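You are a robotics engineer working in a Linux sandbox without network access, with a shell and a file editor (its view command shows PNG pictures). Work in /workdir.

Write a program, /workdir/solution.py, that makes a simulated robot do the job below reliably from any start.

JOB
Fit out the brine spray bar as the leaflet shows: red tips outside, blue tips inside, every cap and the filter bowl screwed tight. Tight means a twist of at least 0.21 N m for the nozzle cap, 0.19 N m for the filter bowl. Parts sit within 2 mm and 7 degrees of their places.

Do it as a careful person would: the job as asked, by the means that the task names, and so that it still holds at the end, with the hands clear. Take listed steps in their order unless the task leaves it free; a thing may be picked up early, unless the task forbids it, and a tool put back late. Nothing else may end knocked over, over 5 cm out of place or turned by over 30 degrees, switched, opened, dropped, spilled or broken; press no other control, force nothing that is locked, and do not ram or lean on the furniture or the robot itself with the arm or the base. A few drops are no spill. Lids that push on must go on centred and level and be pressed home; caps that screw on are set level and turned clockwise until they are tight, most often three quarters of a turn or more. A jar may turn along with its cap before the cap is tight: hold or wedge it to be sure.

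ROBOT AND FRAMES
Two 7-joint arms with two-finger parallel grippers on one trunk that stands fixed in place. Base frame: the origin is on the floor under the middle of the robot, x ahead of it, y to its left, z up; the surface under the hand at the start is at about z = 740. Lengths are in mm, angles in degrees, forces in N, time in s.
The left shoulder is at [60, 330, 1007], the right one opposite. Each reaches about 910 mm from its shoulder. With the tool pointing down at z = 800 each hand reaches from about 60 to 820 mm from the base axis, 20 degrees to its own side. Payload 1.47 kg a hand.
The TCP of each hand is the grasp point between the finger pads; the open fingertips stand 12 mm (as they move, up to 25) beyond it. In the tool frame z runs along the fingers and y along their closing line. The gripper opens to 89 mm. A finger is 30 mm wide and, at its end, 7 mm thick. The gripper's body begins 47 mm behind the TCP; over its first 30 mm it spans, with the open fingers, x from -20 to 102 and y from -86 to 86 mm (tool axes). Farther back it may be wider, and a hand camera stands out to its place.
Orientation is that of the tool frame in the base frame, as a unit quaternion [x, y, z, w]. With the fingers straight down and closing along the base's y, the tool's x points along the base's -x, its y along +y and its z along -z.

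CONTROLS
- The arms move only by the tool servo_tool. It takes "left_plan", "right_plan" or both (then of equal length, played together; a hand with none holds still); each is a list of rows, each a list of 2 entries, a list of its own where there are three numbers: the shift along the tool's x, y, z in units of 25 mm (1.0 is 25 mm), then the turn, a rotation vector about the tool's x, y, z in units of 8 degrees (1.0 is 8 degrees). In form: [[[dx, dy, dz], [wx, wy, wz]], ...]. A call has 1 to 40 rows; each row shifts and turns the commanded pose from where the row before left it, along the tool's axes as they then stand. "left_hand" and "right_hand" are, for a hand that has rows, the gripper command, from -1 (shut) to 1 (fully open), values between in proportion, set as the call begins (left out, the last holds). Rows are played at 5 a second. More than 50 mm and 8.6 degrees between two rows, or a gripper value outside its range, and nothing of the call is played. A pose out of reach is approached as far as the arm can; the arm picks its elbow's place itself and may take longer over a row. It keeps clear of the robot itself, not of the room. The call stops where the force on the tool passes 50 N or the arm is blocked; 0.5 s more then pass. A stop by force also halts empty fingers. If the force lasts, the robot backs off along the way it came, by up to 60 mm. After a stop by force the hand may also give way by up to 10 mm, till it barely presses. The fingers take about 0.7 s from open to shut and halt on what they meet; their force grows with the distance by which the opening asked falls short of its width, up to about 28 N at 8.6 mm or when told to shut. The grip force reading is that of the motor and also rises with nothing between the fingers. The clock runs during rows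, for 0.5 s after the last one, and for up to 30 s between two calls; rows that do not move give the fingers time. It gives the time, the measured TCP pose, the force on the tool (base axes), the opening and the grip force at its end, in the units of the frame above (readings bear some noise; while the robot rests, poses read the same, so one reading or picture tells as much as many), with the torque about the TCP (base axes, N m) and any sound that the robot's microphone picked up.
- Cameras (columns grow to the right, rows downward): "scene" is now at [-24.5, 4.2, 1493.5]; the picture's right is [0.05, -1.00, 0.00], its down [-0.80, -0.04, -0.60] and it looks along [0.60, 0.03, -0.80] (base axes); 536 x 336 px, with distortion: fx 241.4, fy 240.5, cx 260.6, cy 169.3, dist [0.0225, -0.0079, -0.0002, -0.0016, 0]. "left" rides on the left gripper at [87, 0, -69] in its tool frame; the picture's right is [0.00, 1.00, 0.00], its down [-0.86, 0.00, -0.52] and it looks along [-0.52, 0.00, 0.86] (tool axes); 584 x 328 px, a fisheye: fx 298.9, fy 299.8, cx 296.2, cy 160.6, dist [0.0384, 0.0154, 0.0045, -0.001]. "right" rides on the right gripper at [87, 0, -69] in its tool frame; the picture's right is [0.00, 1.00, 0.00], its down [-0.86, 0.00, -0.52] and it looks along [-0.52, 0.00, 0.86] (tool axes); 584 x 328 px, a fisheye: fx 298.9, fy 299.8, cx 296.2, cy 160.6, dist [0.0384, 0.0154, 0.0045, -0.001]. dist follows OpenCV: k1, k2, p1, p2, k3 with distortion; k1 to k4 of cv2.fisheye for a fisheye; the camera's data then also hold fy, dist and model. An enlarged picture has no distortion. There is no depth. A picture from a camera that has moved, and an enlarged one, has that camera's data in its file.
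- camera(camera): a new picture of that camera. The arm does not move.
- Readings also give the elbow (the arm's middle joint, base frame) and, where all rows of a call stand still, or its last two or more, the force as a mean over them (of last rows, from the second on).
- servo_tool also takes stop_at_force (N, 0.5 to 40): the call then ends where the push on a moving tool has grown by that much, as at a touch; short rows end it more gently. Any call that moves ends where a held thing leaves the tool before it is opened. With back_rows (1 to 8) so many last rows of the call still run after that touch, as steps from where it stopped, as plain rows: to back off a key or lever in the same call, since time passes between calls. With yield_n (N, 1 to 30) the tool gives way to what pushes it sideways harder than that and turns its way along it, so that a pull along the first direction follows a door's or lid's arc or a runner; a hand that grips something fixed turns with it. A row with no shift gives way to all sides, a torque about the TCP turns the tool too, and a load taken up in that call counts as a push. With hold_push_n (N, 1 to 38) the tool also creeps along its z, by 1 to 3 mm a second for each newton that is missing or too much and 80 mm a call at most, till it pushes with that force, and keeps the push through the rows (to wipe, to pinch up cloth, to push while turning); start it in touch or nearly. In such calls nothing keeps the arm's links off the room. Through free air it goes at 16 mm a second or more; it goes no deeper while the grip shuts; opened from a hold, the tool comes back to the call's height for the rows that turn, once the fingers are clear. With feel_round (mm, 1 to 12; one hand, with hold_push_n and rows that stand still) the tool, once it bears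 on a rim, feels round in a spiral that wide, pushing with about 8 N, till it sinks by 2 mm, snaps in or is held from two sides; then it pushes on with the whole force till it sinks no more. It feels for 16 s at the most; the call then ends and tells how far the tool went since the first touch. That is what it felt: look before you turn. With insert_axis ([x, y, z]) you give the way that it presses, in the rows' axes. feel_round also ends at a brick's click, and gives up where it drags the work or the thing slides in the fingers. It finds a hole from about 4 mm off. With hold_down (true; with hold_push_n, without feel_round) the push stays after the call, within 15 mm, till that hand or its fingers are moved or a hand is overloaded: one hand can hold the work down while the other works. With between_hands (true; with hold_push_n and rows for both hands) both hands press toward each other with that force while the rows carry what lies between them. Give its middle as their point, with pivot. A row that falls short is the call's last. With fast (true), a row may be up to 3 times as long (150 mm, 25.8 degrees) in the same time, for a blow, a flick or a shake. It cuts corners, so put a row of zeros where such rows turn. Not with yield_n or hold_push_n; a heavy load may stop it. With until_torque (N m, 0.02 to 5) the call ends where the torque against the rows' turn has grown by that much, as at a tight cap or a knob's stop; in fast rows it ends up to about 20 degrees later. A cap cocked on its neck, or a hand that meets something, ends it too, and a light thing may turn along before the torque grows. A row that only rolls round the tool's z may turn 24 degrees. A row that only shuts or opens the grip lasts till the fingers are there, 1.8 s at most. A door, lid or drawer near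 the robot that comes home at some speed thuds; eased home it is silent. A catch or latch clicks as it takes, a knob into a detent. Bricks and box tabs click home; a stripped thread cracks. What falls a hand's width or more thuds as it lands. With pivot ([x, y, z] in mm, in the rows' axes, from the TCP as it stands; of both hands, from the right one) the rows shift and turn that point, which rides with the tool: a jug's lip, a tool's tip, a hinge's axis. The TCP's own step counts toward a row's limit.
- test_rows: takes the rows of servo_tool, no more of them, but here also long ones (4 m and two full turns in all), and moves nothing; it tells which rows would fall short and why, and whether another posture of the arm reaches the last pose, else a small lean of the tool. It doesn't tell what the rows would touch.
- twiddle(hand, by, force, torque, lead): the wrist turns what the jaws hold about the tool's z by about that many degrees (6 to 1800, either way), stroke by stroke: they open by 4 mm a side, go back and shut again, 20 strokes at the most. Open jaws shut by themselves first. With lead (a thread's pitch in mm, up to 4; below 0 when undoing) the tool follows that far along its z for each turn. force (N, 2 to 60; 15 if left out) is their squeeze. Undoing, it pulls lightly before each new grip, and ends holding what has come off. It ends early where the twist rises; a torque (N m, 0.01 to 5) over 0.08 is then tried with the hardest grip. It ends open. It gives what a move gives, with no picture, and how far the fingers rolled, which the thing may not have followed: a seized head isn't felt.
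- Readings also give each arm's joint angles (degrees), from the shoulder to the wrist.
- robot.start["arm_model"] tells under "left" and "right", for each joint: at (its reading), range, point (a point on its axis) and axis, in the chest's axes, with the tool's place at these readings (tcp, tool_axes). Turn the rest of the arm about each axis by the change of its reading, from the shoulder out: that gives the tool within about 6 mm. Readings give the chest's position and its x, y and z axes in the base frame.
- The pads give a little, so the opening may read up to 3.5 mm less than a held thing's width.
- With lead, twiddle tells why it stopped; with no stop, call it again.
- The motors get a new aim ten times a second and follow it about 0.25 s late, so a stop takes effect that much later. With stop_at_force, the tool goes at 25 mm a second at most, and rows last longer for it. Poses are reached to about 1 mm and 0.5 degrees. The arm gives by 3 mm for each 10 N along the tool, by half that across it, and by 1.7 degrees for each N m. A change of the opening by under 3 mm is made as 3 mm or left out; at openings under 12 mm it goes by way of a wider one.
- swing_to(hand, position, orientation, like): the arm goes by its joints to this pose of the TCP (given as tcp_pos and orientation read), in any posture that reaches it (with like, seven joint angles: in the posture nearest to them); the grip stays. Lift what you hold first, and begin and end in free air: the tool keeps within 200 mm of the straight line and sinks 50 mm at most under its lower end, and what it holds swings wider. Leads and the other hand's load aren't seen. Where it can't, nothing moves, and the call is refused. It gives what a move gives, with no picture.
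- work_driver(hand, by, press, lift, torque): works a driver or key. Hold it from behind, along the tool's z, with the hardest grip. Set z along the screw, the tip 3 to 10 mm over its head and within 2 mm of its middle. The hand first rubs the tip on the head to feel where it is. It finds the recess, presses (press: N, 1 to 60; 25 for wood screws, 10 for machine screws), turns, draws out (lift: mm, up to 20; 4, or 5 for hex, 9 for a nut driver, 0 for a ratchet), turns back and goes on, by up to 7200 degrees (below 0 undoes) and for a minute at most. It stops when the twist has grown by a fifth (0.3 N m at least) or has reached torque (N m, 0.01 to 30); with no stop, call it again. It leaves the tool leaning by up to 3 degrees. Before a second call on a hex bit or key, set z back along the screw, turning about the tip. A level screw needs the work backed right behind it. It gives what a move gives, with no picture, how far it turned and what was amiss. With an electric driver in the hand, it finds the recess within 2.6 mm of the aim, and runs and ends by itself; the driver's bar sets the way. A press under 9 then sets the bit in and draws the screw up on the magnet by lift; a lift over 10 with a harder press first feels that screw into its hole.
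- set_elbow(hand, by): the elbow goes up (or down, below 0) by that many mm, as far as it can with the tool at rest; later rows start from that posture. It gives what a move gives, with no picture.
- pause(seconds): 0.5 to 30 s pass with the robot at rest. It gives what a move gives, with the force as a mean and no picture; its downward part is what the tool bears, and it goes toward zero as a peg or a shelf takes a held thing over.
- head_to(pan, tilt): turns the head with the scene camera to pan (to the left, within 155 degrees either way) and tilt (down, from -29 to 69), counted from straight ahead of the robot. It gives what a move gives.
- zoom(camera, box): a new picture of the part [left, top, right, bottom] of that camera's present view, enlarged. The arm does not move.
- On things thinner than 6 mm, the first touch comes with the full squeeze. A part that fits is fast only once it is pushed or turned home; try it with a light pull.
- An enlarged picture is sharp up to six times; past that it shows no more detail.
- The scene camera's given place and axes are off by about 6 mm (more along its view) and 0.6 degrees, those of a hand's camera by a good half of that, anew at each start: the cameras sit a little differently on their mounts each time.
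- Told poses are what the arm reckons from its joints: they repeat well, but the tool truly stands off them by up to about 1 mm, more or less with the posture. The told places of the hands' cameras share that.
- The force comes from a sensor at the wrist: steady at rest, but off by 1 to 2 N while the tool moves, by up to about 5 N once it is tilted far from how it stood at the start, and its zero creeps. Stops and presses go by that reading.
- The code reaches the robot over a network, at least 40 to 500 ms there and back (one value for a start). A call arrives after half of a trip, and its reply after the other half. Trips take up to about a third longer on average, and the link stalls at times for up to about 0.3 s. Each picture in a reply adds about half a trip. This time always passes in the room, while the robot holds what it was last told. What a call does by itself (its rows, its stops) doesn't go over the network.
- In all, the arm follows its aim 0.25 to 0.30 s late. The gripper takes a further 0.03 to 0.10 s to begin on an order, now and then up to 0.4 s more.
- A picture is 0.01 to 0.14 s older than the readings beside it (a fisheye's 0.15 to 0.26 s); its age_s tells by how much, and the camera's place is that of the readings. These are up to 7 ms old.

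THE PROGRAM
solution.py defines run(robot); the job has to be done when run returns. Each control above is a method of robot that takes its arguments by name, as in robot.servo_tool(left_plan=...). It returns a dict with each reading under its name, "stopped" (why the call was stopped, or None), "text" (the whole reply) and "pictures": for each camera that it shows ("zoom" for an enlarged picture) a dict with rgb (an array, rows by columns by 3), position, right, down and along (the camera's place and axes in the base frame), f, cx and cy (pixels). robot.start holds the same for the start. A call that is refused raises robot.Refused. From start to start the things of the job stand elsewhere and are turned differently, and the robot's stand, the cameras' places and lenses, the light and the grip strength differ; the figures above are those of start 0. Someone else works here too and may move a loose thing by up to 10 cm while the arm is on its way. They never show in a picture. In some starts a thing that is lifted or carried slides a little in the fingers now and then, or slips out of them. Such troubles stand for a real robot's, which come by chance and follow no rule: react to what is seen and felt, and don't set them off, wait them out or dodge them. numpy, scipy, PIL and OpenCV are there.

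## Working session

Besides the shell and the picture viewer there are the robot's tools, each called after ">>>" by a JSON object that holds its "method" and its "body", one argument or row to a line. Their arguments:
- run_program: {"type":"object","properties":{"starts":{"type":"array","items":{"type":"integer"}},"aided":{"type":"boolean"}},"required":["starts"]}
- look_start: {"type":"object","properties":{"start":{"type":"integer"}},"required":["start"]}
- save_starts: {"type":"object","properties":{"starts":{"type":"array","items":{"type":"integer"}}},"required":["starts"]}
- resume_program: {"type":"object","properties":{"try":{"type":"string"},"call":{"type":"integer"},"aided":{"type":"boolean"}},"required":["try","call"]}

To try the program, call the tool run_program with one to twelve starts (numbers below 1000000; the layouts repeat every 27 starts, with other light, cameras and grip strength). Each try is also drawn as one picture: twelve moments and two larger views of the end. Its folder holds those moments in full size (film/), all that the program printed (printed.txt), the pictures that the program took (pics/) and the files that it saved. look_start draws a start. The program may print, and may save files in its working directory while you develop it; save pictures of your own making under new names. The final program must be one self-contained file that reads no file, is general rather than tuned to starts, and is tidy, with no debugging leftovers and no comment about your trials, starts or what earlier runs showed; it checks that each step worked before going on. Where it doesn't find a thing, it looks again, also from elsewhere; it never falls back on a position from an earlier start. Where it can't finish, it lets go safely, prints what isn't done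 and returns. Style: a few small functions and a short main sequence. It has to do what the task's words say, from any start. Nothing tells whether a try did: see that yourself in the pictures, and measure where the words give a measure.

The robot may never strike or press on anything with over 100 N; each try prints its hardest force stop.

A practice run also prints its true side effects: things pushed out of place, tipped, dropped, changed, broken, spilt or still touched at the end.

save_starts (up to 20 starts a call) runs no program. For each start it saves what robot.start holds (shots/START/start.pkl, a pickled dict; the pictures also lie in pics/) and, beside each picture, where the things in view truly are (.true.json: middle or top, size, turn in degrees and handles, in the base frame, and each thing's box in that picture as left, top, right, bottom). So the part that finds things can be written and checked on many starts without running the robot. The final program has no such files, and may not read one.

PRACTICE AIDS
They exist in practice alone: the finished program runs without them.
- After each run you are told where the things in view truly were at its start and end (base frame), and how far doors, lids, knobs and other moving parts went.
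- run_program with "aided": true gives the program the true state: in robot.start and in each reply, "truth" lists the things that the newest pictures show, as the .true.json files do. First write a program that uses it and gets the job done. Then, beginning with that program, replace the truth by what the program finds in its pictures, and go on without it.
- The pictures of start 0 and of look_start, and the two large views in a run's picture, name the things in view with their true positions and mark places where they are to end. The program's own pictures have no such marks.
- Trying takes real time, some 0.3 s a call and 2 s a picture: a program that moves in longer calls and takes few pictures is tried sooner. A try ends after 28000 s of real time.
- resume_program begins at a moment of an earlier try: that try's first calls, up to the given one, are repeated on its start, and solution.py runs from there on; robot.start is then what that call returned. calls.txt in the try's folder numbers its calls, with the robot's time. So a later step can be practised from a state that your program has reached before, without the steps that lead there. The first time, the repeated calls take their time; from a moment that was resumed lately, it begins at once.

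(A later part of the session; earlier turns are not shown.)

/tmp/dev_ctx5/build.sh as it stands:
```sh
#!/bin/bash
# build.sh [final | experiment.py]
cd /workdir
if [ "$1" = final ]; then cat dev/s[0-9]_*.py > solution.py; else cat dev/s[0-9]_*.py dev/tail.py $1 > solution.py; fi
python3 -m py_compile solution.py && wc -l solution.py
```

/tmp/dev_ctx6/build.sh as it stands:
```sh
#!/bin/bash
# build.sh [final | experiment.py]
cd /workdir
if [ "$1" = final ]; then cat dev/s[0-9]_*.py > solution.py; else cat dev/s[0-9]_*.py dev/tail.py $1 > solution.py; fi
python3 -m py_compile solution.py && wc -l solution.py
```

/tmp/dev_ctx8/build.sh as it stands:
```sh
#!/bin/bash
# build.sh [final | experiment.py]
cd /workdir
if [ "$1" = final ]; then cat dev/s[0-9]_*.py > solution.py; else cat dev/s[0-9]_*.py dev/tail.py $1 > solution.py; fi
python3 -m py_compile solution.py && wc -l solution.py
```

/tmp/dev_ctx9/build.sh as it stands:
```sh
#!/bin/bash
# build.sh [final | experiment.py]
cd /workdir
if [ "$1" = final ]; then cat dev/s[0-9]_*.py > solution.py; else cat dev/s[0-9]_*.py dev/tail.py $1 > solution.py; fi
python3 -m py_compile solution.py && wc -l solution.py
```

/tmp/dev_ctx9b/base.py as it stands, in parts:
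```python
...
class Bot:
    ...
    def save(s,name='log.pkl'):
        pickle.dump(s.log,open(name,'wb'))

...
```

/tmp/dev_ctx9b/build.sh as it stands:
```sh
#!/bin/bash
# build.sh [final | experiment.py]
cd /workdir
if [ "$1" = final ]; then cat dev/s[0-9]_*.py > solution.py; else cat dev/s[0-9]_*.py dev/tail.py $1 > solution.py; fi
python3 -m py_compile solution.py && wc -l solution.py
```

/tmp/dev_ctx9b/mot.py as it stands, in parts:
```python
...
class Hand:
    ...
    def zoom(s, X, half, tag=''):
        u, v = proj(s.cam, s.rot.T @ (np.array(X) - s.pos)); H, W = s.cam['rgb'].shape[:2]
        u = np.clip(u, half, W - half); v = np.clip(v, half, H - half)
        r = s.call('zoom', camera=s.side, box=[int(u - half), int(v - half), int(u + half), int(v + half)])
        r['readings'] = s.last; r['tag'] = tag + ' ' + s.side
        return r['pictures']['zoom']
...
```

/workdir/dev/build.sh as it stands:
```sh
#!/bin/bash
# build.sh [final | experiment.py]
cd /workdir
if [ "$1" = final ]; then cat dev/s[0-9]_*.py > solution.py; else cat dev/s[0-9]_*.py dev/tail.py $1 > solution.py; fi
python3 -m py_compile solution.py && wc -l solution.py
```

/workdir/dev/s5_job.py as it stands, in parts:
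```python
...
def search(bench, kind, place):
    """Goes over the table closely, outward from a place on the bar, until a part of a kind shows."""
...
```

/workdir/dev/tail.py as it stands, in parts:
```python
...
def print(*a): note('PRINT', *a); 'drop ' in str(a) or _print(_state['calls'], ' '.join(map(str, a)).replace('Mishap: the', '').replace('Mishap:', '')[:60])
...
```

View /workdir/runs/044_start89/film.png

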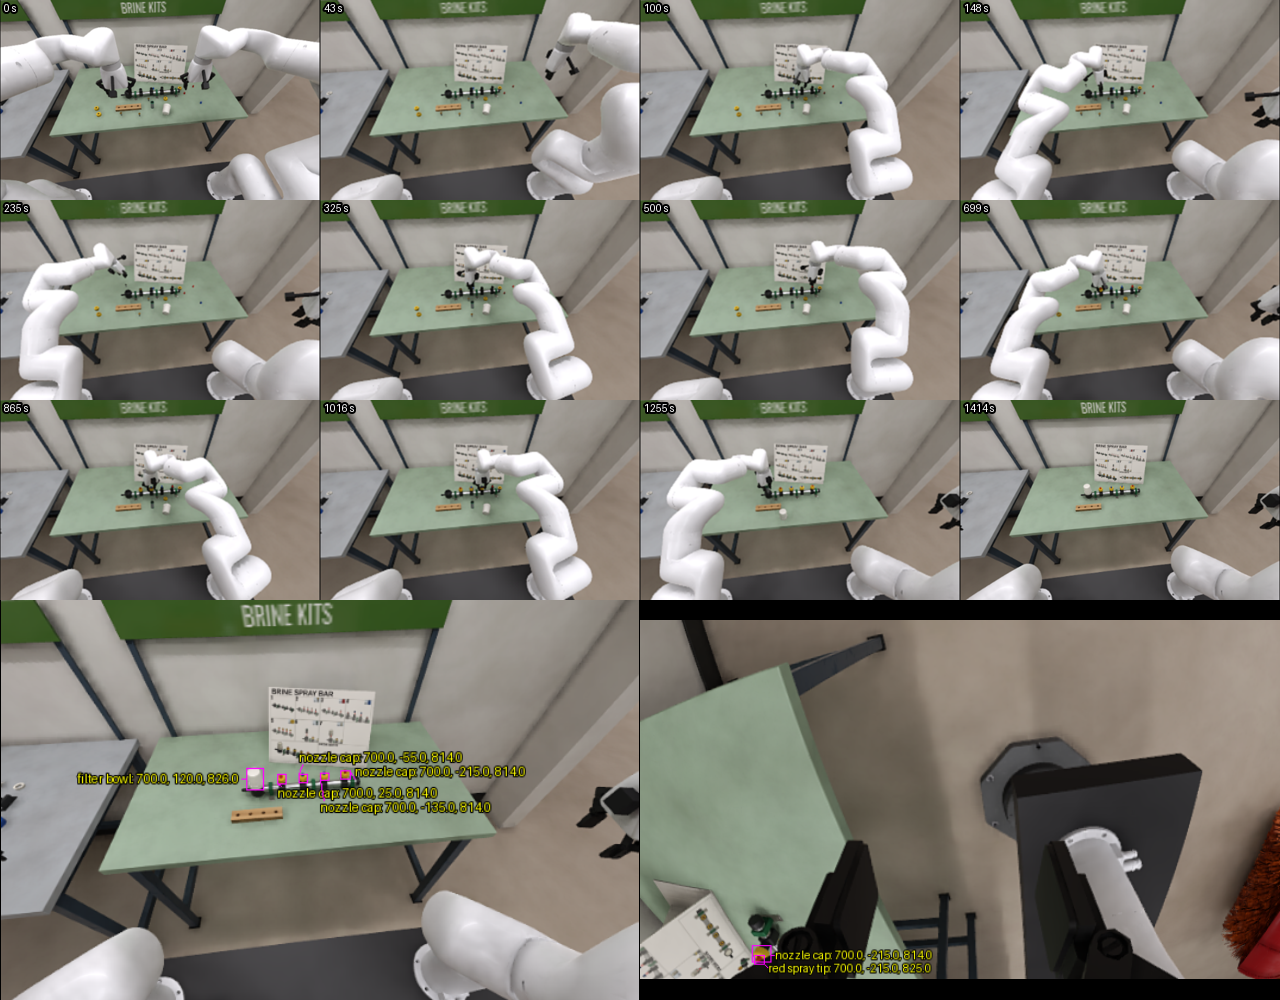

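```bash
cd /workdir && W=260 dev/lg 044_start88 758 856 "move|detect" | head -70; sed -n 753,763p runs/044_start88/calls.txt | cut -c1-200; grep -h "examine_load" runs/04[0-4]_*/log.txt | grep bowl | awk '{print $8,$9,$10,$11}' | sort | uniq -c | sort -k4,4 | head -5
```

```text
 758 1459 GO from [607.6 57.8 893.5 219.4 1.5 -0.3] to [400.8 -450.3 806.4 60. 0. 0.2] at [400.1 -439.4 795.8 61.1 1.2 -0.6] w48.4 F[-0.2, -0.3, -0.8] Tz0.0 q[-7, -1, -11, 151, 1, 31, 100] e1301 time_s: 1459.2 left_tcp_pos: [297.7, 561.8, 1050.2] left_orientat
 758 1459 ! put_away Trouble('the right hand did not get to where it was sent')
 758 1459 ! recover Trouble('the right hand did not get to where it was sent')
 758 1459 PRINT Mishap: the right hand did not get to where it was sent.
 758 1459 > recover 
 758 1459 > put_away right
 761 1465 stopped: in row 8 (right hand): the force on the tool changed by as much as 
 765 1472 park right -> None at [195.5 -631.5 1049.3 13.7 0.2 0.1] w60.0 F[-0.2, -0.6, -0.6] Tz-0.02 q[-33, -32, -25, 130, -13, 81, 114] e1280 
 768 1480 refine V768 <filter bowl [600.38, 69.65, 834.5] t0.0 b0 s0.00> -> <filter bowl [600.51, 69.54, 830.75] t5.4 b123 s0.51> 
 768 1480 refine V768 <filter bowl [600.38, 69.65, 826.0] t0.0 b0 s0.00> -> <filter bowl [600.46, 69.67, 824.84] t1.7 b152 s0.42> 
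 770 1486 refine V770 <filter bowl [600.38, 69.65, 834.5] t0.0 b0 s0.00> -> <filter bowl [600.47, 69.79, 831.28] t6.5 b-118 s0.53> 
 770 1486 refine V770 <filter bowl [600.38, 69.65, 826.0] t0.0 b0 s0.00> -> <filter bowl [600.21, 69.82, 825.97] t3.1 b-150 s0.51> 
 770 1486 refine V770 <filter bowl [600.38, 69.65, 834.5] t0.0 b0 s0.00> -> <filter bowl [600.59, 70.03, 834.03] t8.5 b45 s0.56> 
 770 1486 inspect left filter bowl 0 -> False (1.9s)
 772 1489 refine V772 <filter screen [600.38, 69.65, 822.0] t0.0 b0 s0.00> -> <filter screen [600.39, 69.76, 822.61] t1.5 b79 s0.98> 
 772 1489 inspect left filter screen 0 -> True 
 772 1489 > take_stock 
 780 1505 park left -> None at [296.4 560.5 1050.6 344.1 0.2 0.3] w0.0 F[-0.3, 0.6, 0.3] Tz-0.01 q[-10, -33, -26, 130, -14, 81, 134] e1277 
 786 1516 place_fixture -> F[[735.7 -141.8] -102.6] 
 786 1516 place_fixture -> F[[490.7 69.7] 90.0] 
 786 1516 <take_stock -> None 
 786 1516 > work (fit, filter bowl, 0)
 787 1516 choose_grasp <filter bowl [410.56, -433.37, 765.4] t94.0 b-118 s0.67> 0 -> (G[right [403.3 -447.1 767.4 242.1 0. 64. ] rel261 (65, 47) held[5. 0. 14.8] c-1], Goal[[601. 69.6] 0 0.0]) 
 788 1520 > look_at right [403.3 -447.1 767.4 242.1 0. 64. ] <filter bowl [410.56, -433.37, 765.4] t94.0 b-118 s0.67>
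 790 1527 <look_at -> <filter bowl [410.36, -431.26, 765.42] t94.0 b-120 s1.00> 
 791 1527 choose_grasp <filter bowl [410.36, -431.26, 765.42] t94.0 b-120 s1.00> 0 -> (G[right [402.7 -444.7 767.4 240.4 0. 64. ] rel259 (65, 47) held[5. 0. 14.8] c-2], Goal[[601. 69.6] 0 0.0]) 
 791 1527 > take G[right [402.7 -444.7 767.4 240.4 0. 64. ] rel259 (65, 47) held[5. 0. 14.8] c-2]
 795 1535 elbow [12, 18, -66, 138, 67, 93, -155] e1278 -> at [402.8 -445.5 877.3 240.4 -0.2 64.1] w64.4 F[-0.5, -1.1, -0.2] Tz-0.01 q[9, 16, -62, 139, 66, 90, -154] e1282
 798 1541 refine V798 <filter bowl [410.36, -431.26, 765.42] t94.0 b-120 s1.00> -> <filter bowl [411.42, -429.44, 765.42] t94.1 b-119 s0.88> 
 798 1541 refine V798 <filter bowl [411.42, -429.44, 765.42] t94.1 b-119 s0.88> -> <filter bowl [411.54, -429.47, 764.88] t94.1 b-119 s0.88> 
 802 1545 settle [403.7 -442.9 767.4 240.4 0. 64. ] -> None at [403.8 -442.9 767.3 240.4 -0.2 64.1] w64.4 F[-0.9, -0.8, -0.4] Tz-0.08 q[-4, 38, -46, 135, 78, 94, -170] e1215 
 803 1547 grip 0 -> None w49.9 gf23.9 
 805 1550 > insert right (65, 47) Goal[[601. 69.6] 0 0.0]
 809 1565 refine V809 <filter bowl [601.36, 69.05, 894.04] t0.1 b-125 s0.88> -> <filter bowl [602.09, 68.12, 894.73] t0.3 b48 s0.75> 
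 809 1565 examine_load -> None <filter bowl [4.02, -0.17, 13.04] t149.6 b180 s0.86>[-0.507, 0.003, -0.862] 
 811 1570 feel [598.6 71.7 860.3 320. 0.2 -30.4] -> False at [599. 71.7 860.4 319.8 0.1 -30.3] w49.9 F[0.5, -0.3, -0.6] Tz-0.01 q[58, 46, -19, 75, -19, 59, -85] e1174 
 815 1574 settle [598.6 71.7 856.3 320. 0.2 -30.4] -> None at [598.8 72.1 856.3 319.8 0.2 -30.3] w49.9 F[-0.2, 0.1, -1.0] Tz0.0 q[58, 46, -19, 75, -19, 59, -85] e1173 
 816 1576 feel [598.6 71.7 845.8 320. 0.2 -30.4] -> False at [598.5 71.7 848. 319.8 0.1 -30.3] w49.9 F[-1.1, -0.9, 2.7] Tz0.0 q[58, 47, -19, 75, -19, 58, -84] e1170 
 819 1579 refine V819 <filter bowl [600.97, 69.6, 834.5] t0.0 b0 s0.00> -> <filter bowl [600.85, 69.79, 835.07] t2.5 b-31 s0.82> 
 819 1579 inspect right filter bowl 0 -> True 
 819 1579 > work (tighten, filter bowl, 0)
 819 1579 > screw filter bowl 0
 823 1588 feel [601. 69.6 826.7 346.4 0. 0. ] -> False at [600.4 69.3 826.5 346.7 -0.3 -0. ] w62.1 F[-0.3, -0.1, -0.2] Tz-0.01 q[38, 49, -2, 68, 2, 63, -131] e1158 
 842 1670 stopped: in row 5 (right hand): the torque grew by the amount asked; the com 
 846 1678 stopped: in row 4 (right hand): the torque grew by the amount asked; the com 
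 850 1684 stopped: in row 3 (right hand): the torque grew by the amount asked; the com 
 853 1688 refine V853 <filter bowl [600.97, 69.6, 826.0] t0.0 b0 s0.00> -> <filter bowl [600.91, 69.81, 827.29] t1.0 b-133 s0.93> 
 853 1688 inspect right filter bowl 0 -> True 
 853 1688 <screw -> True 
 856 1698 unfold -> None at [195.9 -630.4 1049.5 114.3 -0.1 0.1] w62.9 F[0.0, 0.0, -1.1] Tz-0.01 q[-62, -29, -3, 131, -2, 78, 2] e1288 
 856 1698 park right -> None at [195.9 -630.4 1049.5 114.3 -0.1 0.1] w62.9 F[0.0, 0.0, -1.1] Tz-0.01 q[-62, -29, -3, 131, -2, 78, 2] e1288 
753 1432.9 s servo_tool
754 1441.7 s servo_tool
755 1445.4 s servo_tool
756 1447.0 s servo_tool
757 1455.7 s servo_tool
758 1459.2 s servo_tool
759 1460.7 s servo_tool
760 1462.4 s servo_tool
761 1464.7 s servo_tool
762 1466.0 s servo_tool
763 1467.7 s servo_tool
      1 [-0.91, -0.46, -6.92] t179.7
      1 [-0.03, -0.14, -7.15] t179.7
      1 [-0.37, 0.02, -7.21] t179.9
      1 [-0.18, 0.01, -7.32] t179.7
      1 [-0.35, 0.29, -7.32] t179.8
```

```bash
cd /workdir && cat > /tmp/sl.py <<'E'
import re,glob,numpy as np
for f in sorted(glob.glob('runs/0[34][0-9]_*/log.txt')):
    held=None
    for l in open(f):
        m=re.search(r'> take G\[.*held\[([^\]]*)\]',l)
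        if m: held=np.array([float(x) for x in m[1].split()]); continue
        m=re.search(r'examine_load -> None <([a-z ]*) \[([^\]]*)\] t([\d.]+)',l)
        if m and held is not None:
            v=np.array([float(x) for x in m[2].split(',')]); d=np.linalg.norm(v-held)
            if d>4: print(f[5:-8],l.split()[0],m[1],(v-held).round(1),m[3])
            held=None
E
python3 /tmp/sl.py | awk '{print}' | tail -70; grep -c "did not get to" runs/0[34][0-9]_*/log.txt | grep -v ":0"
```

```text
runs/030_start18/log.txt:10
runs/030_start8/log.txt:28
runs/044_start88/log.txt:6
```

```bash
cd /workdir && sed -i 's/d>4/d>2.5/' /tmp/sl.py && python3 /tmp/sl.py | tail -40; grep -h "slipped out" runs/0[34][0-9]_*/log.txt | grep PRINT | awk '{$1="";$2="";print}' | sort | uniq -c; grep -h "> take G" runs/044_start88/log.txt | head -2
```

```text
      3   PRINT Mishap: the blue tip slipped out of the fingers.
      3   PRINT Mishap: the cap slipped out of the fingers.
      4   PRINT Mishap: the filter bowl slipped out of the fingers.
      1   PRINT Mishap: the red tip slipped out of the fingers.
      1   PRINT Mishap: the strainer slipped out of the fingers.
      1   PRINT Trying again: the cap slipped out of the fingers.
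      1   PRINT Trying again: the filter screen slipped out of the fingers.
      1   PRINT Trying again: the red tip slipped out of the fingers.
```

```bash
cd /workdir && sed -i 's/> take G/> take +G/' /tmp/sl.py && python3 /tmp/sl.py | tail -50
```

```text
(no output)
```

```bash
cd /workdir && grep -h "take.*G\[" runs/044_start88/log.txt | head -2 | cat -A | cut -c1-200; grep -h examine_load runs/044_start88/log.txt | head -2 | cat -A
```

```text
 112    235   > take  G[right [644.7 -32.1 785.1 180.    0.    0. ] rel153 (27, 15) held[ 0.  -0.  31.1] c2]$
 144    278   > take  G[right [557.6 -68.1 785.1 180.    0.    0. ] rel152 (27, 15) held[ 6.  -0.  31.1] c3]$
 128    258     examine_load  -> None <strainer [-0.5, -0.38, 31.19] t179.2 b79 s0.96>[0.003, 0.014, -1.0] $
 160    303     examine_load  -> None <strainer [5.45, 0.07, 30.42] t179.0 b-92 s0.85>[-0.001, -0.017, -1.0] $
```

```bash
cd /workdir && sed -i 's/examine_load -> None/examine_load +-> None/' /tmp/sl.py && python3 /tmp/sl.py | tail -60
```

```text
030_start15 233 strainer [-2.   0.1  1.8] 159.2
030_start15 308 strainer [ 4.7 -0.2  1. ] 95.8
030_start15 1114 cap [ 2.  -0.   4.1] 152.7
030_start18 478 filter bowl [-3.   0.3  2.5] 118.3
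030_start18 1520 filter screen [-5.6 -0.2  3.3] 95.5
030_start18 1627 filter screen [-3.4  0.2 -1.3] 156.2
036_start35 241 strainer [-0.4 -0.4  2.8] 179.0
036_start42 191 strainer [-0.6  0.2  2.7] 179.9
036_start42 450 cap [-0.4 -0.2 -3.9] 179.9
037_start27 687 filter bowl [-1.4 -0.   2.9] 149.7
037_start31 734 filter bowl [-2.  -0.2  1.9] 116.4
037_start35 628 filter bowl [ 0.2 -0.2 -2.8] 150.9
037_start35 692 filter bowl [-0.  -0.2  4.5] 179.7
037_start43 768 filter bowl [-2.  -0.1  2.9] 85.8
038_start32 128 strainer [1.3 0.  2.5] 179.8
038_start33 336 strainer [-5.2 -0.1  6.9] 179.6
038_start33 444 strainer [-3.8  0.1  6.5] 179.4
038_start33 482 strainer [-2.7 -0.1  5.1] 93.0
038_start33 515 strainer [-6.3 -0.1  5.7] 159.8
038_start34 129 strainer [-5.3 -0.4  6.8] 178.9
038_start34 164 strainer [-5.6 -0.4  5.9] 178.9
038_start34 198 strainer [-4.1 -0.2  6.9] 179.2
038_start34 265 strainer [-5.4  0.2  7. ] 178.7
038_start34 316 strainer [-0.4 -0.1  5.5] 17.5
038_start34 350 strainer [-6.4 -0.6  5.8] 161.2
038_start34 452 strainer [-2.7  0.   8.7] 95.6
038_start34 485 strainer [-6.9  0.2  6.5] 159.3
038_start36 643 filter bowl [2.2 0.1 1.3] 149.6
038_start70 858 filter bowl [ 1.9 -0.1  4.6] 179.6
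039_start34 673 filter screen [ 1.7  0.1 -2.2] 179.0
039_start54 202 strainer [-1.2 -0.3  4.6] 176.4
040_start61 159 strainer [0.2 0.  2.9] 179.9
040_start61 224 strainer [2.8 0.2 3.3] 179.1
040_start66 130 strainer [ 1.4 -0.4  3.4] 178.5
040_start70 104 strainer [-0.1 -0.1  3.2] 179.7
041_start84 522 blue tip [-1.7  0.   2.3] 135.9
041_start84 648 cap [-0.1 -0.   3.3] 178.5
```

```bash
cd /workdir && cat > solution.py <<'E'
def run(robot):
    print(' '.join(l for l in robot.start['text'].split('\n') if not l.startswith(('left','chest','head')))[:900])
    robot.zoom(camera='right', box=[130, 0, 460, 328])
    robot.zoom(camera='scene', box=[200, 100, 340, 220])
    r = robot.pause(seconds=1)
    print(r['right_tcp_pos'], r['right_force'], r['right_width'])
E
```

```text
(no output)
```

>>> {"method": "resume_program", "body": {
  "try": "044_start88",
  "call": 755
}}

```text
start 88: the program ran to its end; ended at 1448 s after 3 calls; force stops 0; side effects: sb bowl is still touched; picture: runs/045_start88/film.png
truly, at the start (base frame, mm): tip strainer middle [644.0, -32.0, 754.0], turned -131.0 degrees; red spray tip middle [642.0, -411.0, 749.0], turned -146.0 degrees; tip strainer middle [375.0, -19.0, 754.0], turned 70.0 degrees; blue spray tip middle [605.0, -340.0, 749.0], turned -75.0 degrees; tip strainer middle [563.0, -68.0, 754.0], turned 140.0 degrees; blue spray tip middle [568.0, -361.0, 749.0], turned -20.0 degrees; tip strainer middle [444.0, -294.0, 754.0], turned 83.0 degrees; red spray tip middle [442.0, -429.0, 749.0], turned 104.0 degrees; filter screen middle [382.0, 238.0, 770.0], turned -82.0 degrees; nozzle cap middle [664.0, 286.0, 748.0], turned 43.0 degrees; nozzle cap middle [579.0, 223.0, 748.0], turned -101.0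 degrees; nozzle cap middle [468.0, -344.0, 748.0], turned -9.0 degrees; nozzle cap middle [525.0, -119.0, 748.0], turned 175.0 degrees; filter bowl middle [475.0, -200.0, 765.0], turned 99.0 degrees; strainer block middle [490.0, 70.0, 749.0], turned -90.0 degrees; leaflet middle [828.0, -164.0, 873.0], turned -103.0 degrees
truly, at the end (base frame, mm): red spray tip middle [600.0, -25.0, 825.0], turned -158.0 degrees; tip strainer middle [600.0, -185.0, 802.0], turned 71.0 degrees; blue spray tip middle [600.0, -105.0, 825.0], turned -74.0 degrees; tip strainer middle [600.0, -105.0, 802.0], turned 151.0 degrees; blue spray tip middle [600.0, -185.0, 825.0], turned -17.0 degrees; tip strainer middle [600.0, -266.0, 802.0], turned 87.0 degrees; red spray tip middle [600.0, -265.0, 825.0], turned 91.0 degrees; filter screen middle [598.0, 77.0, 824.0], turned -74.0 degrees; nozzle cap middle [600.0, -25.0, 814.0], turned -172.0 degrees; nozzle cap middle [600.0, -105.0, 814.0], turned 72.0 degrees; nozzle cap middle [600.0, -265.0, 814.0], turned 167.0 degrees; nozzle cap middle [600.0, -185.0, 814.0], turned -54.0 degrees; filter bowl middle [592.0, 44.0, 867.0], turned -56.0 degrees; strainer block middle [490.0, 70.0, 749.0], turned -90.0 degrees; leaflet middle [828.0, -164.0, 873.0], turned -103.0 degrees
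time_s: 1445.4 right_tcp_pos: [608.3, 57.1, 892.8] right_orientation: [0.942, 0.336, 0.001, 0.013] right_force: [1.2, -17.8, 8.9] right_mean force: [1.06, -17.78, 9.2] right_torque: [-0.44, 0.01, 0.06] right_width: 48.4 right_grip_force: 23.5 right_joint angles: [24.1, 47.7, 20.6, 61.7, -17.3, 73.7, 4.1] right_elbow: [280.0, -210.9, 1168.0] right joints allow a turn about the tool's z of: [180.0, -190.0]
[608.2, 57.4, 892.5] [1.7, -17.2, 8.5] 48.4
```

```bash
cd /workdir && dev/build.sh && ls runs/045_start88/pics && rm -f v/a.png && python3 - <<'E'
import glob
from PIL import Image
fs=sorted(glob.glob('runs/045_start88/pics/*zoom*.png'))
ims=[Image.open(f).convert('RGB') for f in fs]
ims=[i.resize((int(i.width*600/i.height),600)) for i in ims]
m=Image.new('RGB',(sum(i.width for i in ims),600)); x=0
for i in ims: m.paste(i,(x,0)); x+=i.width
m.save('v/a.png')
E
```

```text
1649 solution.py
818_zoom.json
818_zoom.png
819_zoom.json
819_zoom.png
```

View /workdir/v/a.png

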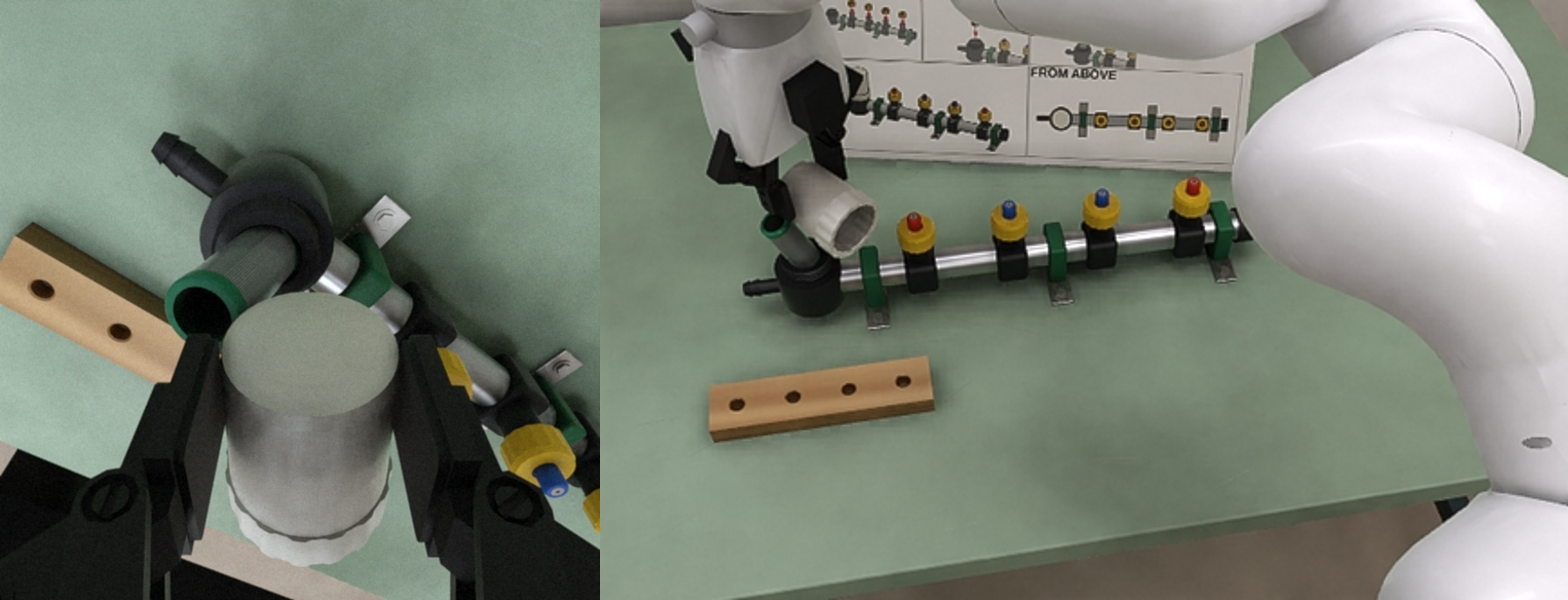

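>>> {"method": "run_program", "body": {
  "starts": [93,94,95,96,97,98,99,100]
}}

```text
start 93: the program ran to its end; ended at 1491 s after 758 calls; force stops 0; side effects: none; picture: runs/046_start93/film.png
truly, at the start (base frame, mm): red spray tip middle [285.0, -654.0, 749.0], turned -48.0 degrees; tip strainer middle [511.0, -413.0, 754.0], turned 164.0 degrees; blue spray tip middle [473.0, -304.0, 749.0], turned -170.0 degrees; tip strainer middle [477.0, -355.0, 754.0], turned -33.0 degrees; blue spray tip middle [428.0, -719.0, 749.0], turned -49.0 degrees; tip strainer middle [825.0, -167.0, 754.0], turned 6.0 degrees; red spray tip middle [574.0, -454.0, 749.0], turned -68.0 degrees; filter screen middle [809.0, -433.0, 770.0], turned 20.0 degrees; nozzle cap middle [660.0, -138.0, 748.0], turned -134.0 degrees; nozzle cap middle [691.0, -190.0, 748.0], turned -69.0 degrees; nozzle cap middle [375.0, -740.0, 748.0], turned 69.0 degrees; nozzle cap middle [303.0, -567.0, 748.0], turned -146.0 degrees; filter bowl middle [382.0, -416.0, 765.0], turned 120.0 degrees
truly, at the end (base frame, mm): red spray tip middle [449.0, -612.0, 825.0], turned -49.0 degrees; tip strainer middle [562.0, -499.0, 802.0], turned 157.0 degrees; blue spray tip middle [562.0, -499.0, 825.0], turned -173.0 degrees; tip strainer middle [449.0, -612.0, 802.0], turned -34.0 degrees; blue spray tip middle [506.0, -555.0, 825.0], turned -55.0 degrees; tip strainer middle [505.0, -555.0, 802.0], turned 3.0 degrees; red spray tip middle [619.0, -442.0, 825.0], turned -102.0 degrees; filter screen middle [687.0, -375.0, 822.0], turned 15.0 degrees; nozzle cap middle [619.0, -442.0, 814.0], turned 50.0 degrees; nozzle cap middle [562.0, -499.0, 814.0], turned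 105.0 degrees; nozzle cap middle [449.0, -612.0, 814.0], turned -116.0 degrees; nozzle cap middle [506.0, -555.0, 814.0], turned 35.0 degrees; filter bowl middle [686.0, -375.0, 826.0], turned -71.0 degrees
186  fingers did not shut on the strainer.

start 94: the program ran to its end; ended at 1692 s after 825 calls; force stops 0; side effects: none; picture: runs/046_start94/film.png
truly, at the start (base frame, mm): tip strainer middle [732.0, 249.0, 754.0], turned 54.0 degrees; red spray tip middle [487.0, -72.0, 749.0], turned 154.0 degrees; tip strainer middle [375.0, 321.0, 754.0], turned -142.0 degrees; blue spray tip middle [544.0, -203.0, 749.0], turned 42.0 degrees; tip strainer middle [391.0, -70.0, 754.0], turned 61.0 degrees; blue spray tip middle [372.0, -29.0, 749.0], turned -82.0 degrees; tip strainer middle [380.0, 76.0, 754.0], turned 15.0 degrees; red spray tip middle [611.0, -20.0, 749.0], turned 104.0 degrees; filter screen middle [583.0, 198.0, 770.0], turned 110.0 degrees; nozzle cap middle [593.0, 279.0, 748.0], turned 137.0 degrees; nozzle cap middle [604.0, 387.0, 748.0], turned 101.0 degrees; nozzle cap middle [453.0, -264.0, 748.0], turned 120.0 degrees; nozzle cap middle [523.0, 77.0, 748.0], turned -111.0 degrees; filter bowl middle [327.0, 159.0, 765.0], turned 79.0 degrees; strainer block middle [440.0, 220.0, 749.0], turned -90.0 degrees
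truly, at the end (base frame, mm): tip strainer middle [550.0, -36.0, 802.0], turned 51.0 degrees; red spray tip middle [550.0, -115.0, 825.0], turned 141.0 degrees; tip strainer middle [550.0, 125.0, 802.0], turned -139.0 degrees; blue spray tip middle [550.0, -35.0, 825.0], turned 18.0 degrees; tip strainer middle [550.0, 44.0, 802.0], turned 51.0 degrees; blue spray tip middle [550.0, 44.0, 825.0], turned -88.0 degrees; tip strainer middle [550.0, -115.0, 802.0], turned 9.0 degrees; red spray tip middle [550.0, 125.0, 825.0], turned 110.0 degrees; filter screen middle [550.0, 219.0, 822.0], turned 100.0 degrees; nozzle cap middle [550.0, 45.0, 814.0], turned -90.0 degrees; nozzle cap middle [550.0, 125.0, 814.0], turned -114.0 degrees; nozzle cap middle [550.0, -115.0, 814.0], turned -65.0 degrees; nozzle cap middle [550.0, -35.0, 814.0], turned 85.0 degrees; filter bowl middle [550.0, 220.0, 826.0], turned -88.0 degrees
368  blue tip is not between the fingers.

start 95: the program ran to its end; ended at 1702 s after 754 calls; force stops 0; side effects: none; picture: runs/046_start95/film.png
truly, at the start (base frame, mm): tip strainer middle [635.0, 241.0, 754.0], turned -133.0 degrees; red spray tip middle [683.0, -368.0, 749.0], turned -97.0 degrees; tip strainer middle [723.0, -14.0, 754.0], turned -176.0 degrees; blue spray tip middle [452.0, -79.0, 749.0], turned 142.0 degrees; tip strainer middle [514.0, 194.0, 754.0], turned 155.0 degrees; blue spray tip middle [612.0, -49.0, 749.0], turned -119.0 degrees; tip strainer middle [445.0, -212.0, 754.0], turned -115.0 degrees; red spray tip middle [593.0, -85.0, 749.0], turned -16.0 degrees; filter screen middle [578.0, 255.0, 770.0], turned -3.0 degrees; nozzle cap middle [509.0, 293.0, 748.0], turned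 135.0 degrees; nozzle cap middle [688.0, 194.0, 748.0], turned 173.0 degrees; nozzle cap middle [569.0, -254.0, 748.0], turned -66.0 degrees; nozzle cap middle [765.0, -428.0, 748.0], turned 35.0 degrees; filter bowl middle [513.0, -156.0, 765.0], turned 165.0 degrees; strainer block middle [540.0, 70.0, 749.0], turned -90.0 degrees
truly, at the end (base frame, mm):

start 96: the program ran to its end; ended at 3375 s after 1729 calls; force stops 0; side effects: sb screen on the floor; picture: runs/046_start96/film.png
truly, at the start (base frame, mm): tip strainer middle [573.0, 309.0, 754.0], turned 135.0 degrees; red spray tip middle [545.0, -2.0, 749.0], turned -113.0 degrees; tip strainer middle [510.0, -126.0, 754.0], turned 51.0 degrees; blue spray tip middle [422.0, 108.0, 749.0], turned -82.0 degrees; tip strainer middle [645.0, -53.0, 754.0], turned -139.0 degrees; blue spray tip middle [676.0, -102.0, 749.0], turned -86.0 degrees; tip strainer middle [365.0, 148.0, 754.0], turned 178.0 degrees; red spray tip middle [491.0, -70.0, 749.0], turned -85.0 degrees; filter screen middle [377.0, 307.0, 770.0], turned -45.0 degrees; nozzle cap middle [567.0, 202.0, 748.0], turned 17.0 degrees; nozzle cap middle [672.0, -5.0, 748.0], turned -164.0 degrees; nozzle cap middle [376.0, -256.0, 748.0], turned 98.0 degrees; nozzle cap middle [380.0, -79.0, 748.0], turned -2.0 degrees; filter bowl middle [674.0, 159.0, 765.0], turned -17.0 degrees; strainer block middle [490.0, 120.0, 749.0], turned -90.0 degrees
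truly, at the end (base frame, mm): tip strainer middle [600.0, 24.0, 802.0], turned 124.0 degrees; red spray tip middle [600.0, 25.0, 824.0], turned -123.0 degrees; tip strainer middle [600.0, -215.0, 802.0], turned 44.0 degrees; blue spray tip middle [601.0, -55.0, 825.0], turned -80.0 degrees; tip strainer middle [600.0, -135.0, 802.0], turned -148.0 degrees; blue spray tip middle [600.0, -136.0, 825.0], turned -108.0 degrees; tip strainer middle [600.0, -55.0, 802.0], turned 136.0 degrees; red spray tip middle [600.0, -215.0, 825.0], turned -94.0 degrees; filter screen middle [147.0, 336.0, 13.0], turned 69.0 degrees; nozzle cap middle [600.0, 25.0, 814.0], turned 131.0 degrees; nozzle cap middle [600.0, -55.0, 814.0], turned 24.0 degrees; nozzle cap middle [600.0, -215.0, 814.0], turned -62.0 degrees; nozzle cap middle [600.0, -135.0, 814.0], turned 163.0 degrees; filter bowl middle [391.0, 312.0, 774.0], turned -106.0 degrees
258  red tip is not between the fingers.
780  no filter screen was found.
842  no filter screen was found.
903  no filter screen was found.
964  no filter screen was found.
1025  no filter screen was found.
1087  no filter screen was found.
1149  no filter screen was found.
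1211  no filter screen was found.
1272  no filter screen was found.
1334  no filter screen was found.
1396  no filter screen was found.
1458  no filter screen was found.
1519  no filter screen was found.
1581  no filter screen was found.
1644  no filter screen was found.
1706  no filter screen was found.
1729 Not done: fit filter screen, fit filter bowl, tighten filter

start 97: the program ran to its end; ended at 1677 s after 881 calls; force stops 0; side effects: none; picture: runs/046_start97/film.png
truly, at the start (base frame, mm): tip strainer middle [690.0, 461.0, 754.0], turned -15.0 degrees; tip strainer middle [749.0, 107.0, 754.0], turned 7.0 degrees; blue spray tip middle [628.0, -92.0, 749.0], turned -39.0 degrees; tip strainer middle [475.0, 55.0, 754.0], turned 60.0 degrees; blue spray tip middle [625.0, -298.0, 749.0], turned -49.0 degrees; tip strainer middle [763.0, 322.0, 754.0], turned 153.0 degrees; red spray tip middle [533.0, -153.0, 749.0], turned 98.0 degrees; filter screen middle [655.0, 53.0, 770.0], turned -29.0 degrees; nozzle cap middle [629.0, 527.0, 748.0], turned 17.0 degrees; nozzle cap middle [763.0, 386.0, 748.0], turned 54.0 degrees; nozzle cap middle [840.0, -147.0, 748.0], turned -178.0 degrees; nozzle cap middle [596.0, -201.0, 748.0], turned 93.0 degrees; filter bowl middle [671.0, 290.0, 765.0], turned 70.0 degrees; strainer block middle [590.0, 220.0, 749.0], turned -90.0 degrees
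truly, at the end (base frame, mm): tip strainer middle [700.0, 44.0, 802.0], turned 15.0 degrees; blue spray tip middle [700.0, 45.0, 825.0], turned -50.0 degrees; tip strainer middle [700.0, -35.0, 802.0], turned 65.0 degrees; blue spray tip middle [700.0, -36.0, 825.0], turned -31.0 degrees; tip strainer middle [700.0, -116.0, 802.0], turned 85.0 degrees; red spray tip middle [700.0, -115.0, 825.0], turned 104.0 degrees; filter screen middle [701.0, 220.0, 822.0], turned -19.0 degrees; nozzle cap middle [700.0, 125.0, 814.0], turned 154.0 degrees; nozzle cap middle [700.0, 45.0, 814.0], turned -161.0 degrees; nozzle cap middle [700.0, -35.0, 814.0], turned -46.0 degrees; nozzle cap middle [700.0, -115.0, 814.0], turned -48.0 degrees; filter bowl middle [700.0, 220.0, 826.0], turned -45.0 degrees
167  strainer slipped out of the fingers.
250  strainer slipped out of the fingers.

start 98: the program ran to its end; ended at 1707 s after 872 calls; force stops 0; side effects: none; picture: runs/046_start98/film.png
truly, at the start (base frame, mm): tip strainer middle [438.0, -27.0, 754.0], turned 107.0 degrees; red spray tip middle [516.0, -349.0, 749.0], turned -118.0 degrees; tip strainer middle [385.0, -91.0, 754.0], turned -56.0 degrees; blue spray tip middle [646.0, -179.0, 749.0], turned 146.0 degrees; tip strainer middle [350.0, 85.0, 754.0], turned 43.0 degrees; blue spray tip middle [443.0, -92.0, 749.0], turned 19.0 degrees; tip strainer middle [504.0, 114.0, 754.0], turned 109.0 degrees; red spray tip middle [422.0, -348.0, 749.0], turned -86.0 degrees; filter screen middle [428.0, -141.0, 770.0], turned -13.0 degrees; nozzle cap middle [367.0, 153.0, 748.0], turned -165.0 degrees; nozzle cap middle [358.0, 288.0, 748.0], turned 179.0 degrees; nozzle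 cap middle [324.0, -157.0, 748.0], turned -124.0 degrees; nozzle cap middle [520.0, -62.0, 748.0], turned -69.0 degrees; filter bowl middle [312.0, -32.0, 765.0], turned -22.0 degrees; strainer block middle [440.0, 70.0, 749.0], turned -90.0 degrees; leaflet middle [786.0, -198.0, 873.0], turned -94.0 degrees
truly, at the end (base frame, mm): tip strainer middle [550.0, -106.0, 802.0], turned 93.0 degrees; red spray tip middle [550.0, -265.0, 824.0], turned -119.0 degrees; tip strainer middle [550.0, -185.0, 802.0], turned -50.0 degrees; blue spray tip middle [550.0, -105.0, 825.0], turned 175.0 degrees; tip strainer middle [550.0, -265.0, 802.0], turned 31.0 degrees; blue spray tip middle [550.0, -185.0, 825.0], turned 3.0 degrees; tip strainer middle [550.0, -26.0, 802.0], turned 97.0 degrees; red spray tip middle [550.0, -25.0, 824.0], turned -97.0 degrees; filter screen middle [551.0, 70.0, 822.0], turned -14.0 degrees; nozzle cap middle [550.0, -105.0, 814.0], turned -48.0 degrees; nozzle cap middle [550.0, -25.0, 814.0], turned -67.0 degrees; nozzle cap middle [550.0, -265.0, 814.0], turned -20.0 degrees; nozzle cap middle [550.0, -185.0, 814.0], turned 30.0 degrees; filter bowl middle [550.0, 70.0, 826.0], turned 103.0 degrees
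122  strainer is no longer where it was.
281  it found no way there; nothing moved.

start 99: the program ran to its end; ended at 1534 s after 818 calls; force stops 0; side effects: none; picture: runs/046_start99/film.png
truly, at the start (base frame, mm): tip strainer middle [478.0, 207.0, 754.0], turned 179.0 degrees; red spray tip middle [485.0, -308.0, 749.0], turned -83.0 degrees; tip strainer middle [560.0, 117.0, 754.0], turned 70.0 degrees; blue spray tip middle [457.0, -157.0, 749.0], turned 94.0 degrees; tip strainer middle [598.0, 217.0, 754.0], turned -133.0 degrees; blue spray tip middle [531.0, -89.0, 749.0], turned 50.0 degrees; tip strainer middle [491.0, -58.0, 754.0], turned 108.0 degrees; red spray tip middle [404.0, -215.0, 749.0], turned 7.0 degrees; filter screen middle [569.0, -180.0, 770.0], turned 126.0 degrees; nozzle cap middle [675.0, 270.0, 748.0], turned -59.0 degrees; nozzle cap middle [664.0, 79.0, 748.0], turned -21.0 degrees; nozzle cap middle [477.0, -107.0, 748.0], turned 50.0 degrees; nozzle cap middle [526.0, -369.0, 748.0], turned 64.0 degrees; filter bowl middle [375.0, 5.0, 765.0], turned 82.0 degrees; strainer block middle [490.0, 70.0, 749.0], turned -90.0 degrees
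truly, at the end (base frame, mm): tip strainer middle [600.0, -105.0, 802.0], turned 154.0 degrees; red spray tip middle [600.0, -265.0, 825.0], turned -86.0 degrees; tip strainer middle [600.0, -185.0, 802.0], turned 59.0 degrees; blue spray tip middle [600.0, -185.0, 825.0], turned 81.0 degrees; tip strainer middle [600.0, -25.0, 802.0], turned -118.0 degrees; blue spray tip middle [600.0, -105.0, 825.0], turned 34.0 degrees; tip strainer middle [599.0, -266.0, 802.0], turned 112.0 degrees; red spray tip middle [600.0, -25.0, 825.0], turned 2.0 degrees; filter screen middle [601.0, 70.0, 822.0], turned -174.0 degrees; nozzle cap middle [600.0, -25.0, 814.0], turned 72.0 degrees; nozzle cap middle [600.0, -105.0, 814.0], turned -130.0 degrees; nozzle cap middle [600.0, -185.0, 814.0], turned -65.0 degrees; nozzle cap middle [600.0, -265.0, 814.0], turned -73.0 degrees; filter bowl middle [600.0, 70.0, 826.0], turned -4.0 degrees
635  fingers did not shut on the filter bowl.

start 100: the program ran to its end; ended at 1557 s after 778 calls; force stops 0; side effects: none; picture: runs/046_start100/film.png
truly, at the start (base frame, mm): tip strainer middle [459.0, 67.0, 754.0], turned 56.0 degrees; red spray tip middle [579.0, -38.0, 749.0], turned -168.0 degrees; tip strainer middle [380.0, 35.0, 754.0], turned -12.0 degrees; blue spray tip middle [578.0, -83.0, 749.0], turned -123.0 degrees; tip strainer middle [503.0, 247.0, 754.0], turned -79.0 degrees; blue spray tip middle [538.0, 64.0, 749.0], turned 38.0 degrees; tip strainer middle [432.0, -49.0, 754.0], turned 91.0 degrees; red spray tip middle [350.0, -178.0, 749.0], turned -58.0 degrees; filter screen middle [282.0, 221.0, 770.0], turned 48.0 degrees; nozzle cap middle [454.0, 240.0, 748.0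], turned -59.0 degrees; nozzle cap middle [284.0, 322.0, 748.0], turned 152.0 degrees; nozzle cap middle [455.0, -120.0, 748.0], turned 157.0 degrees; nozzle cap middle [395.0, -282.0, 748.0], turned 66.0 degrees; filter bowl middle [294.0, -13.0, 765.0], turned -59.0 degrees; strainer block middle [390.0, 170.0, 749.0], turned -90.0 degrees; leaflet middle [712.0, 116.0, 873.0], turned -88.0 degrees
truly, at the end (base frame, mm): tip strainer middle [500.0, -5.0, 802.0], turned 68.0 degrees; red spray tip middle [500.0, 75.0, 825.0], turned 180.0 degrees; tip strainer middle [500.0, -165.0, 802.0], turned -8.0 degrees; blue spray tip middle [500.0, -85.0, 825.0], turned -118.0 degrees; tip strainer middle [500.0, 75.0, 802.0], turned -78.0 degrees; blue spray tip middle [500.0, -5.0, 825.0], turned 47.0 degrees; tip strainer middle [500.0, -85.0, 802.0], turned 103.0 degrees; red spray tip middle [500.0, -165.0, 825.0], turned -63.0 degrees; filter screen middle [500.0, 170.0, 822.0], turned 38.0 degrees; nozzle cap middle [500.0, -5.0, 814.0], turned 95.0 degrees; nozzle cap middle [500.0, 75.0, 814.0], turned 15.0 degrees; nozzle cap middle [500.0, -85.0, 814.0], turned -53.0 degrees; nozzle cap middle [500.0, -165.0, 814.0], turned -129.0 degrees; filter bowl middle [500.0, 170.0, 826.0], turned -37.0 degrees
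```

```bash
cd /workdir; W=250 dev/lg 046_start96 640 782 "inspect|move ->|stopped: in row .* torque" | tail -48
```

```text
 710 1429 > work (stand up, filter bowl, None)
 711 1429 choose_grasp <filter bowl [580.41, 311.24, 765.41] t94.0 b80 s0.90> None -> (G[left [582.6 324.1 770. 260.5 0. -30. ] rel261 (65, 47) held[-9. 0. 10.5] c8], Goal[[400.2 320.4] None 0]) 
 712 1431 > look_at left [582.6 324.1 770. 260.5 0. -30. ] <filter bowl [580.41, 311.24, 765.41] t94.0 b80 s0.90>
 714 1433 detect V714 -> (<filter bowl [580.33, 311.43, 765.41] t94.0 b81 s0.87>) 
 714 1433 <look_at -> <filter bowl [580.33, 311.43, 765.41] t94.0 b81 s0.87> 
 715 1433 choose_grasp <filter bowl [580.33, 311.43, 765.41] t94.0 b81 s0.87> None -> (G[left [582.5 324.3 770. 260.6 0. -30. ] rel261 (65, 47) held[-9. 0. 10.5] c8], Goal[[400.2 320.4] None 0]) 
 715 1433 > take G[left [582.5 324.3 770. 260.6 0. -30. ] rel261 (65, 47) held[-9. 0. 10.5] c8]
 719 1440 elbow [-8, 23, -3, 104, 32, 68, 54] e1257 -> at [582.3 324.3 879.9 260.7 0.1 -30.1] w64.7 F[0.3, 0.6, 0.1] Tz-0.01 q[-8, 23, -3, 104, 32, 68, 54] e1257
 722 1446 refine V722 <filter bowl [580.33, 311.43, 765.41] t94.0 b81 s0.87> -> <filter bowl [580.14, 311.38, 765.43] t94.0 b82 s0.74> 
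 722 1446 refine V722 <filter bowl [580.14, 311.38, 765.43] t94.0 b82 s0.74> -> <filter bowl [580.21, 311.51, 765.55] t94.0 b82 s0.77> 
 726 1450 settle [582.3 324.3 770.1 260.6 0. -30. ] -> None at [582.1 323.8 769.8 260.7 -0. -30.1] w64.7 F[0.6, 0.1, 0.2] Tz-0.04 q[-8, 34, -2, 106, 36, 57, 47] e1221 
 727 1452 grip 0 -> None w49.7 gf27.3 
 729 1456 > set_down left (65, 47) Goal[[400.2 320.4] None 0]
 732 1464 elbow [16, 16, 20, 140, -60, 81, 159] e1275 -> at [400.1 314.5 827.5 259.8 -0.2 64. ] w49.7 F[0.1, 0.2, -1.0] Tz0.02 q[16, 16, 20, 140, -60, 81, 159] e1275
 733 1464 refine V733 <filter bowl [401.09, 320.19, 815.16] t0.2 b-47 s0.74> -> <filter bowl [401.46, 320.19, 815.28] t0.2 b-49 s0.76> 
 733 1464 examine_load -> None <filter bowl [-8.44, 0.36, 10.6] t116.1 b0 s0.76>[0.898, 0.0, -0.44] 
 735 1467 elbow [16, 16, 20, 140, -60, 81, 159] e1275 -> at [399.1 314.7 827.6 259.8 -0.2 64. ] w49.7 F[0.4, -0.1, -0.4] Tz0.06 q[16, 16, 20, 140, -60, 81, 159] e1275
 736 1467 detect V736 -> () 
 737 1469 stopped: in row 6 (left hand): the force on the tool changed by as much as w 
 737 1469 feel [398.9 314.7 792.2 260. 0. 63.9] -> True at [399.4 315.3 810.4 259.8 -0.2 64. ] w49.9 F[0.0, -0.4, -1.0] Tz0.02 q[16, 19, 19, 139, -61, 80, 162] e1267 
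 739 1472 > look_at left [398.9 314.7 786.2 260. 0. 63.9] <filter bowl [400.76, 320.99, 798.18] t0.2 b-49 s0.76>
 742 1476 detect V742 -> (<filter bowl [390.48, 311.81, 774.01] t0.0 b-152 s0.92>) 
 742 1476 <look_at -> <filter bowl [390.48, 311.81, 774.01] t0.0 b-152 s0.92> 
 742 1476 > work (stand up, filter bowl, None)
 742 1476 > work (fit, filter screen, 0)
 744 1480 detect V744 -> () 
 746 1482 detect V746 -> () 
 748 1485 detect V748 -> () 
 750 1488 detect V750 -> () 
 752 1492 detect V752 -> () 
 754 1495 detect V754 -> () 
 756 1498 detect V756 -> () 
 758 1501 detect V758 -> () 
 760 1504 detect V760 -> (<filter bowl [390.81, 312.04, 774.01] t0.0 b-121 s0.81>) 
 762 1509 park left -> None at [250.5 598.7 1049.7 326.5 0. 0. ] w65.3 F[0.3, 0.2, -0.1] Tz0.01 q[-28, -32, -21, 130, -11, 80, 103] e1282 
 764 1514 detect V764 -> () 
 766 1517 detect V766 -> () 
 768 1520 detect V768 -> () 
 770 1523 detect V770 -> () 
 772 1526 detect V772 -> () 
 774 1529 detect V774 -> () 
 776 1532 detect V776 -> () 
 778 1534 detect V778 -> () 
 780 1537 detect V780 -> () 
 780 1537 ! work Trouble('no filter screen was found')
 780 1537 PRINT Mishap: no filter screen was found.
 780 1537 > recover 
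 782 1542 park right -> None at [248.3 -602. 1050.2 231.2 0.2 -0.1] w40.3 F[-0.4, 0.1, -0.6] Tz-0.01 q[-28, -32, -21, 130, -11, 80, -95] e1282 
```

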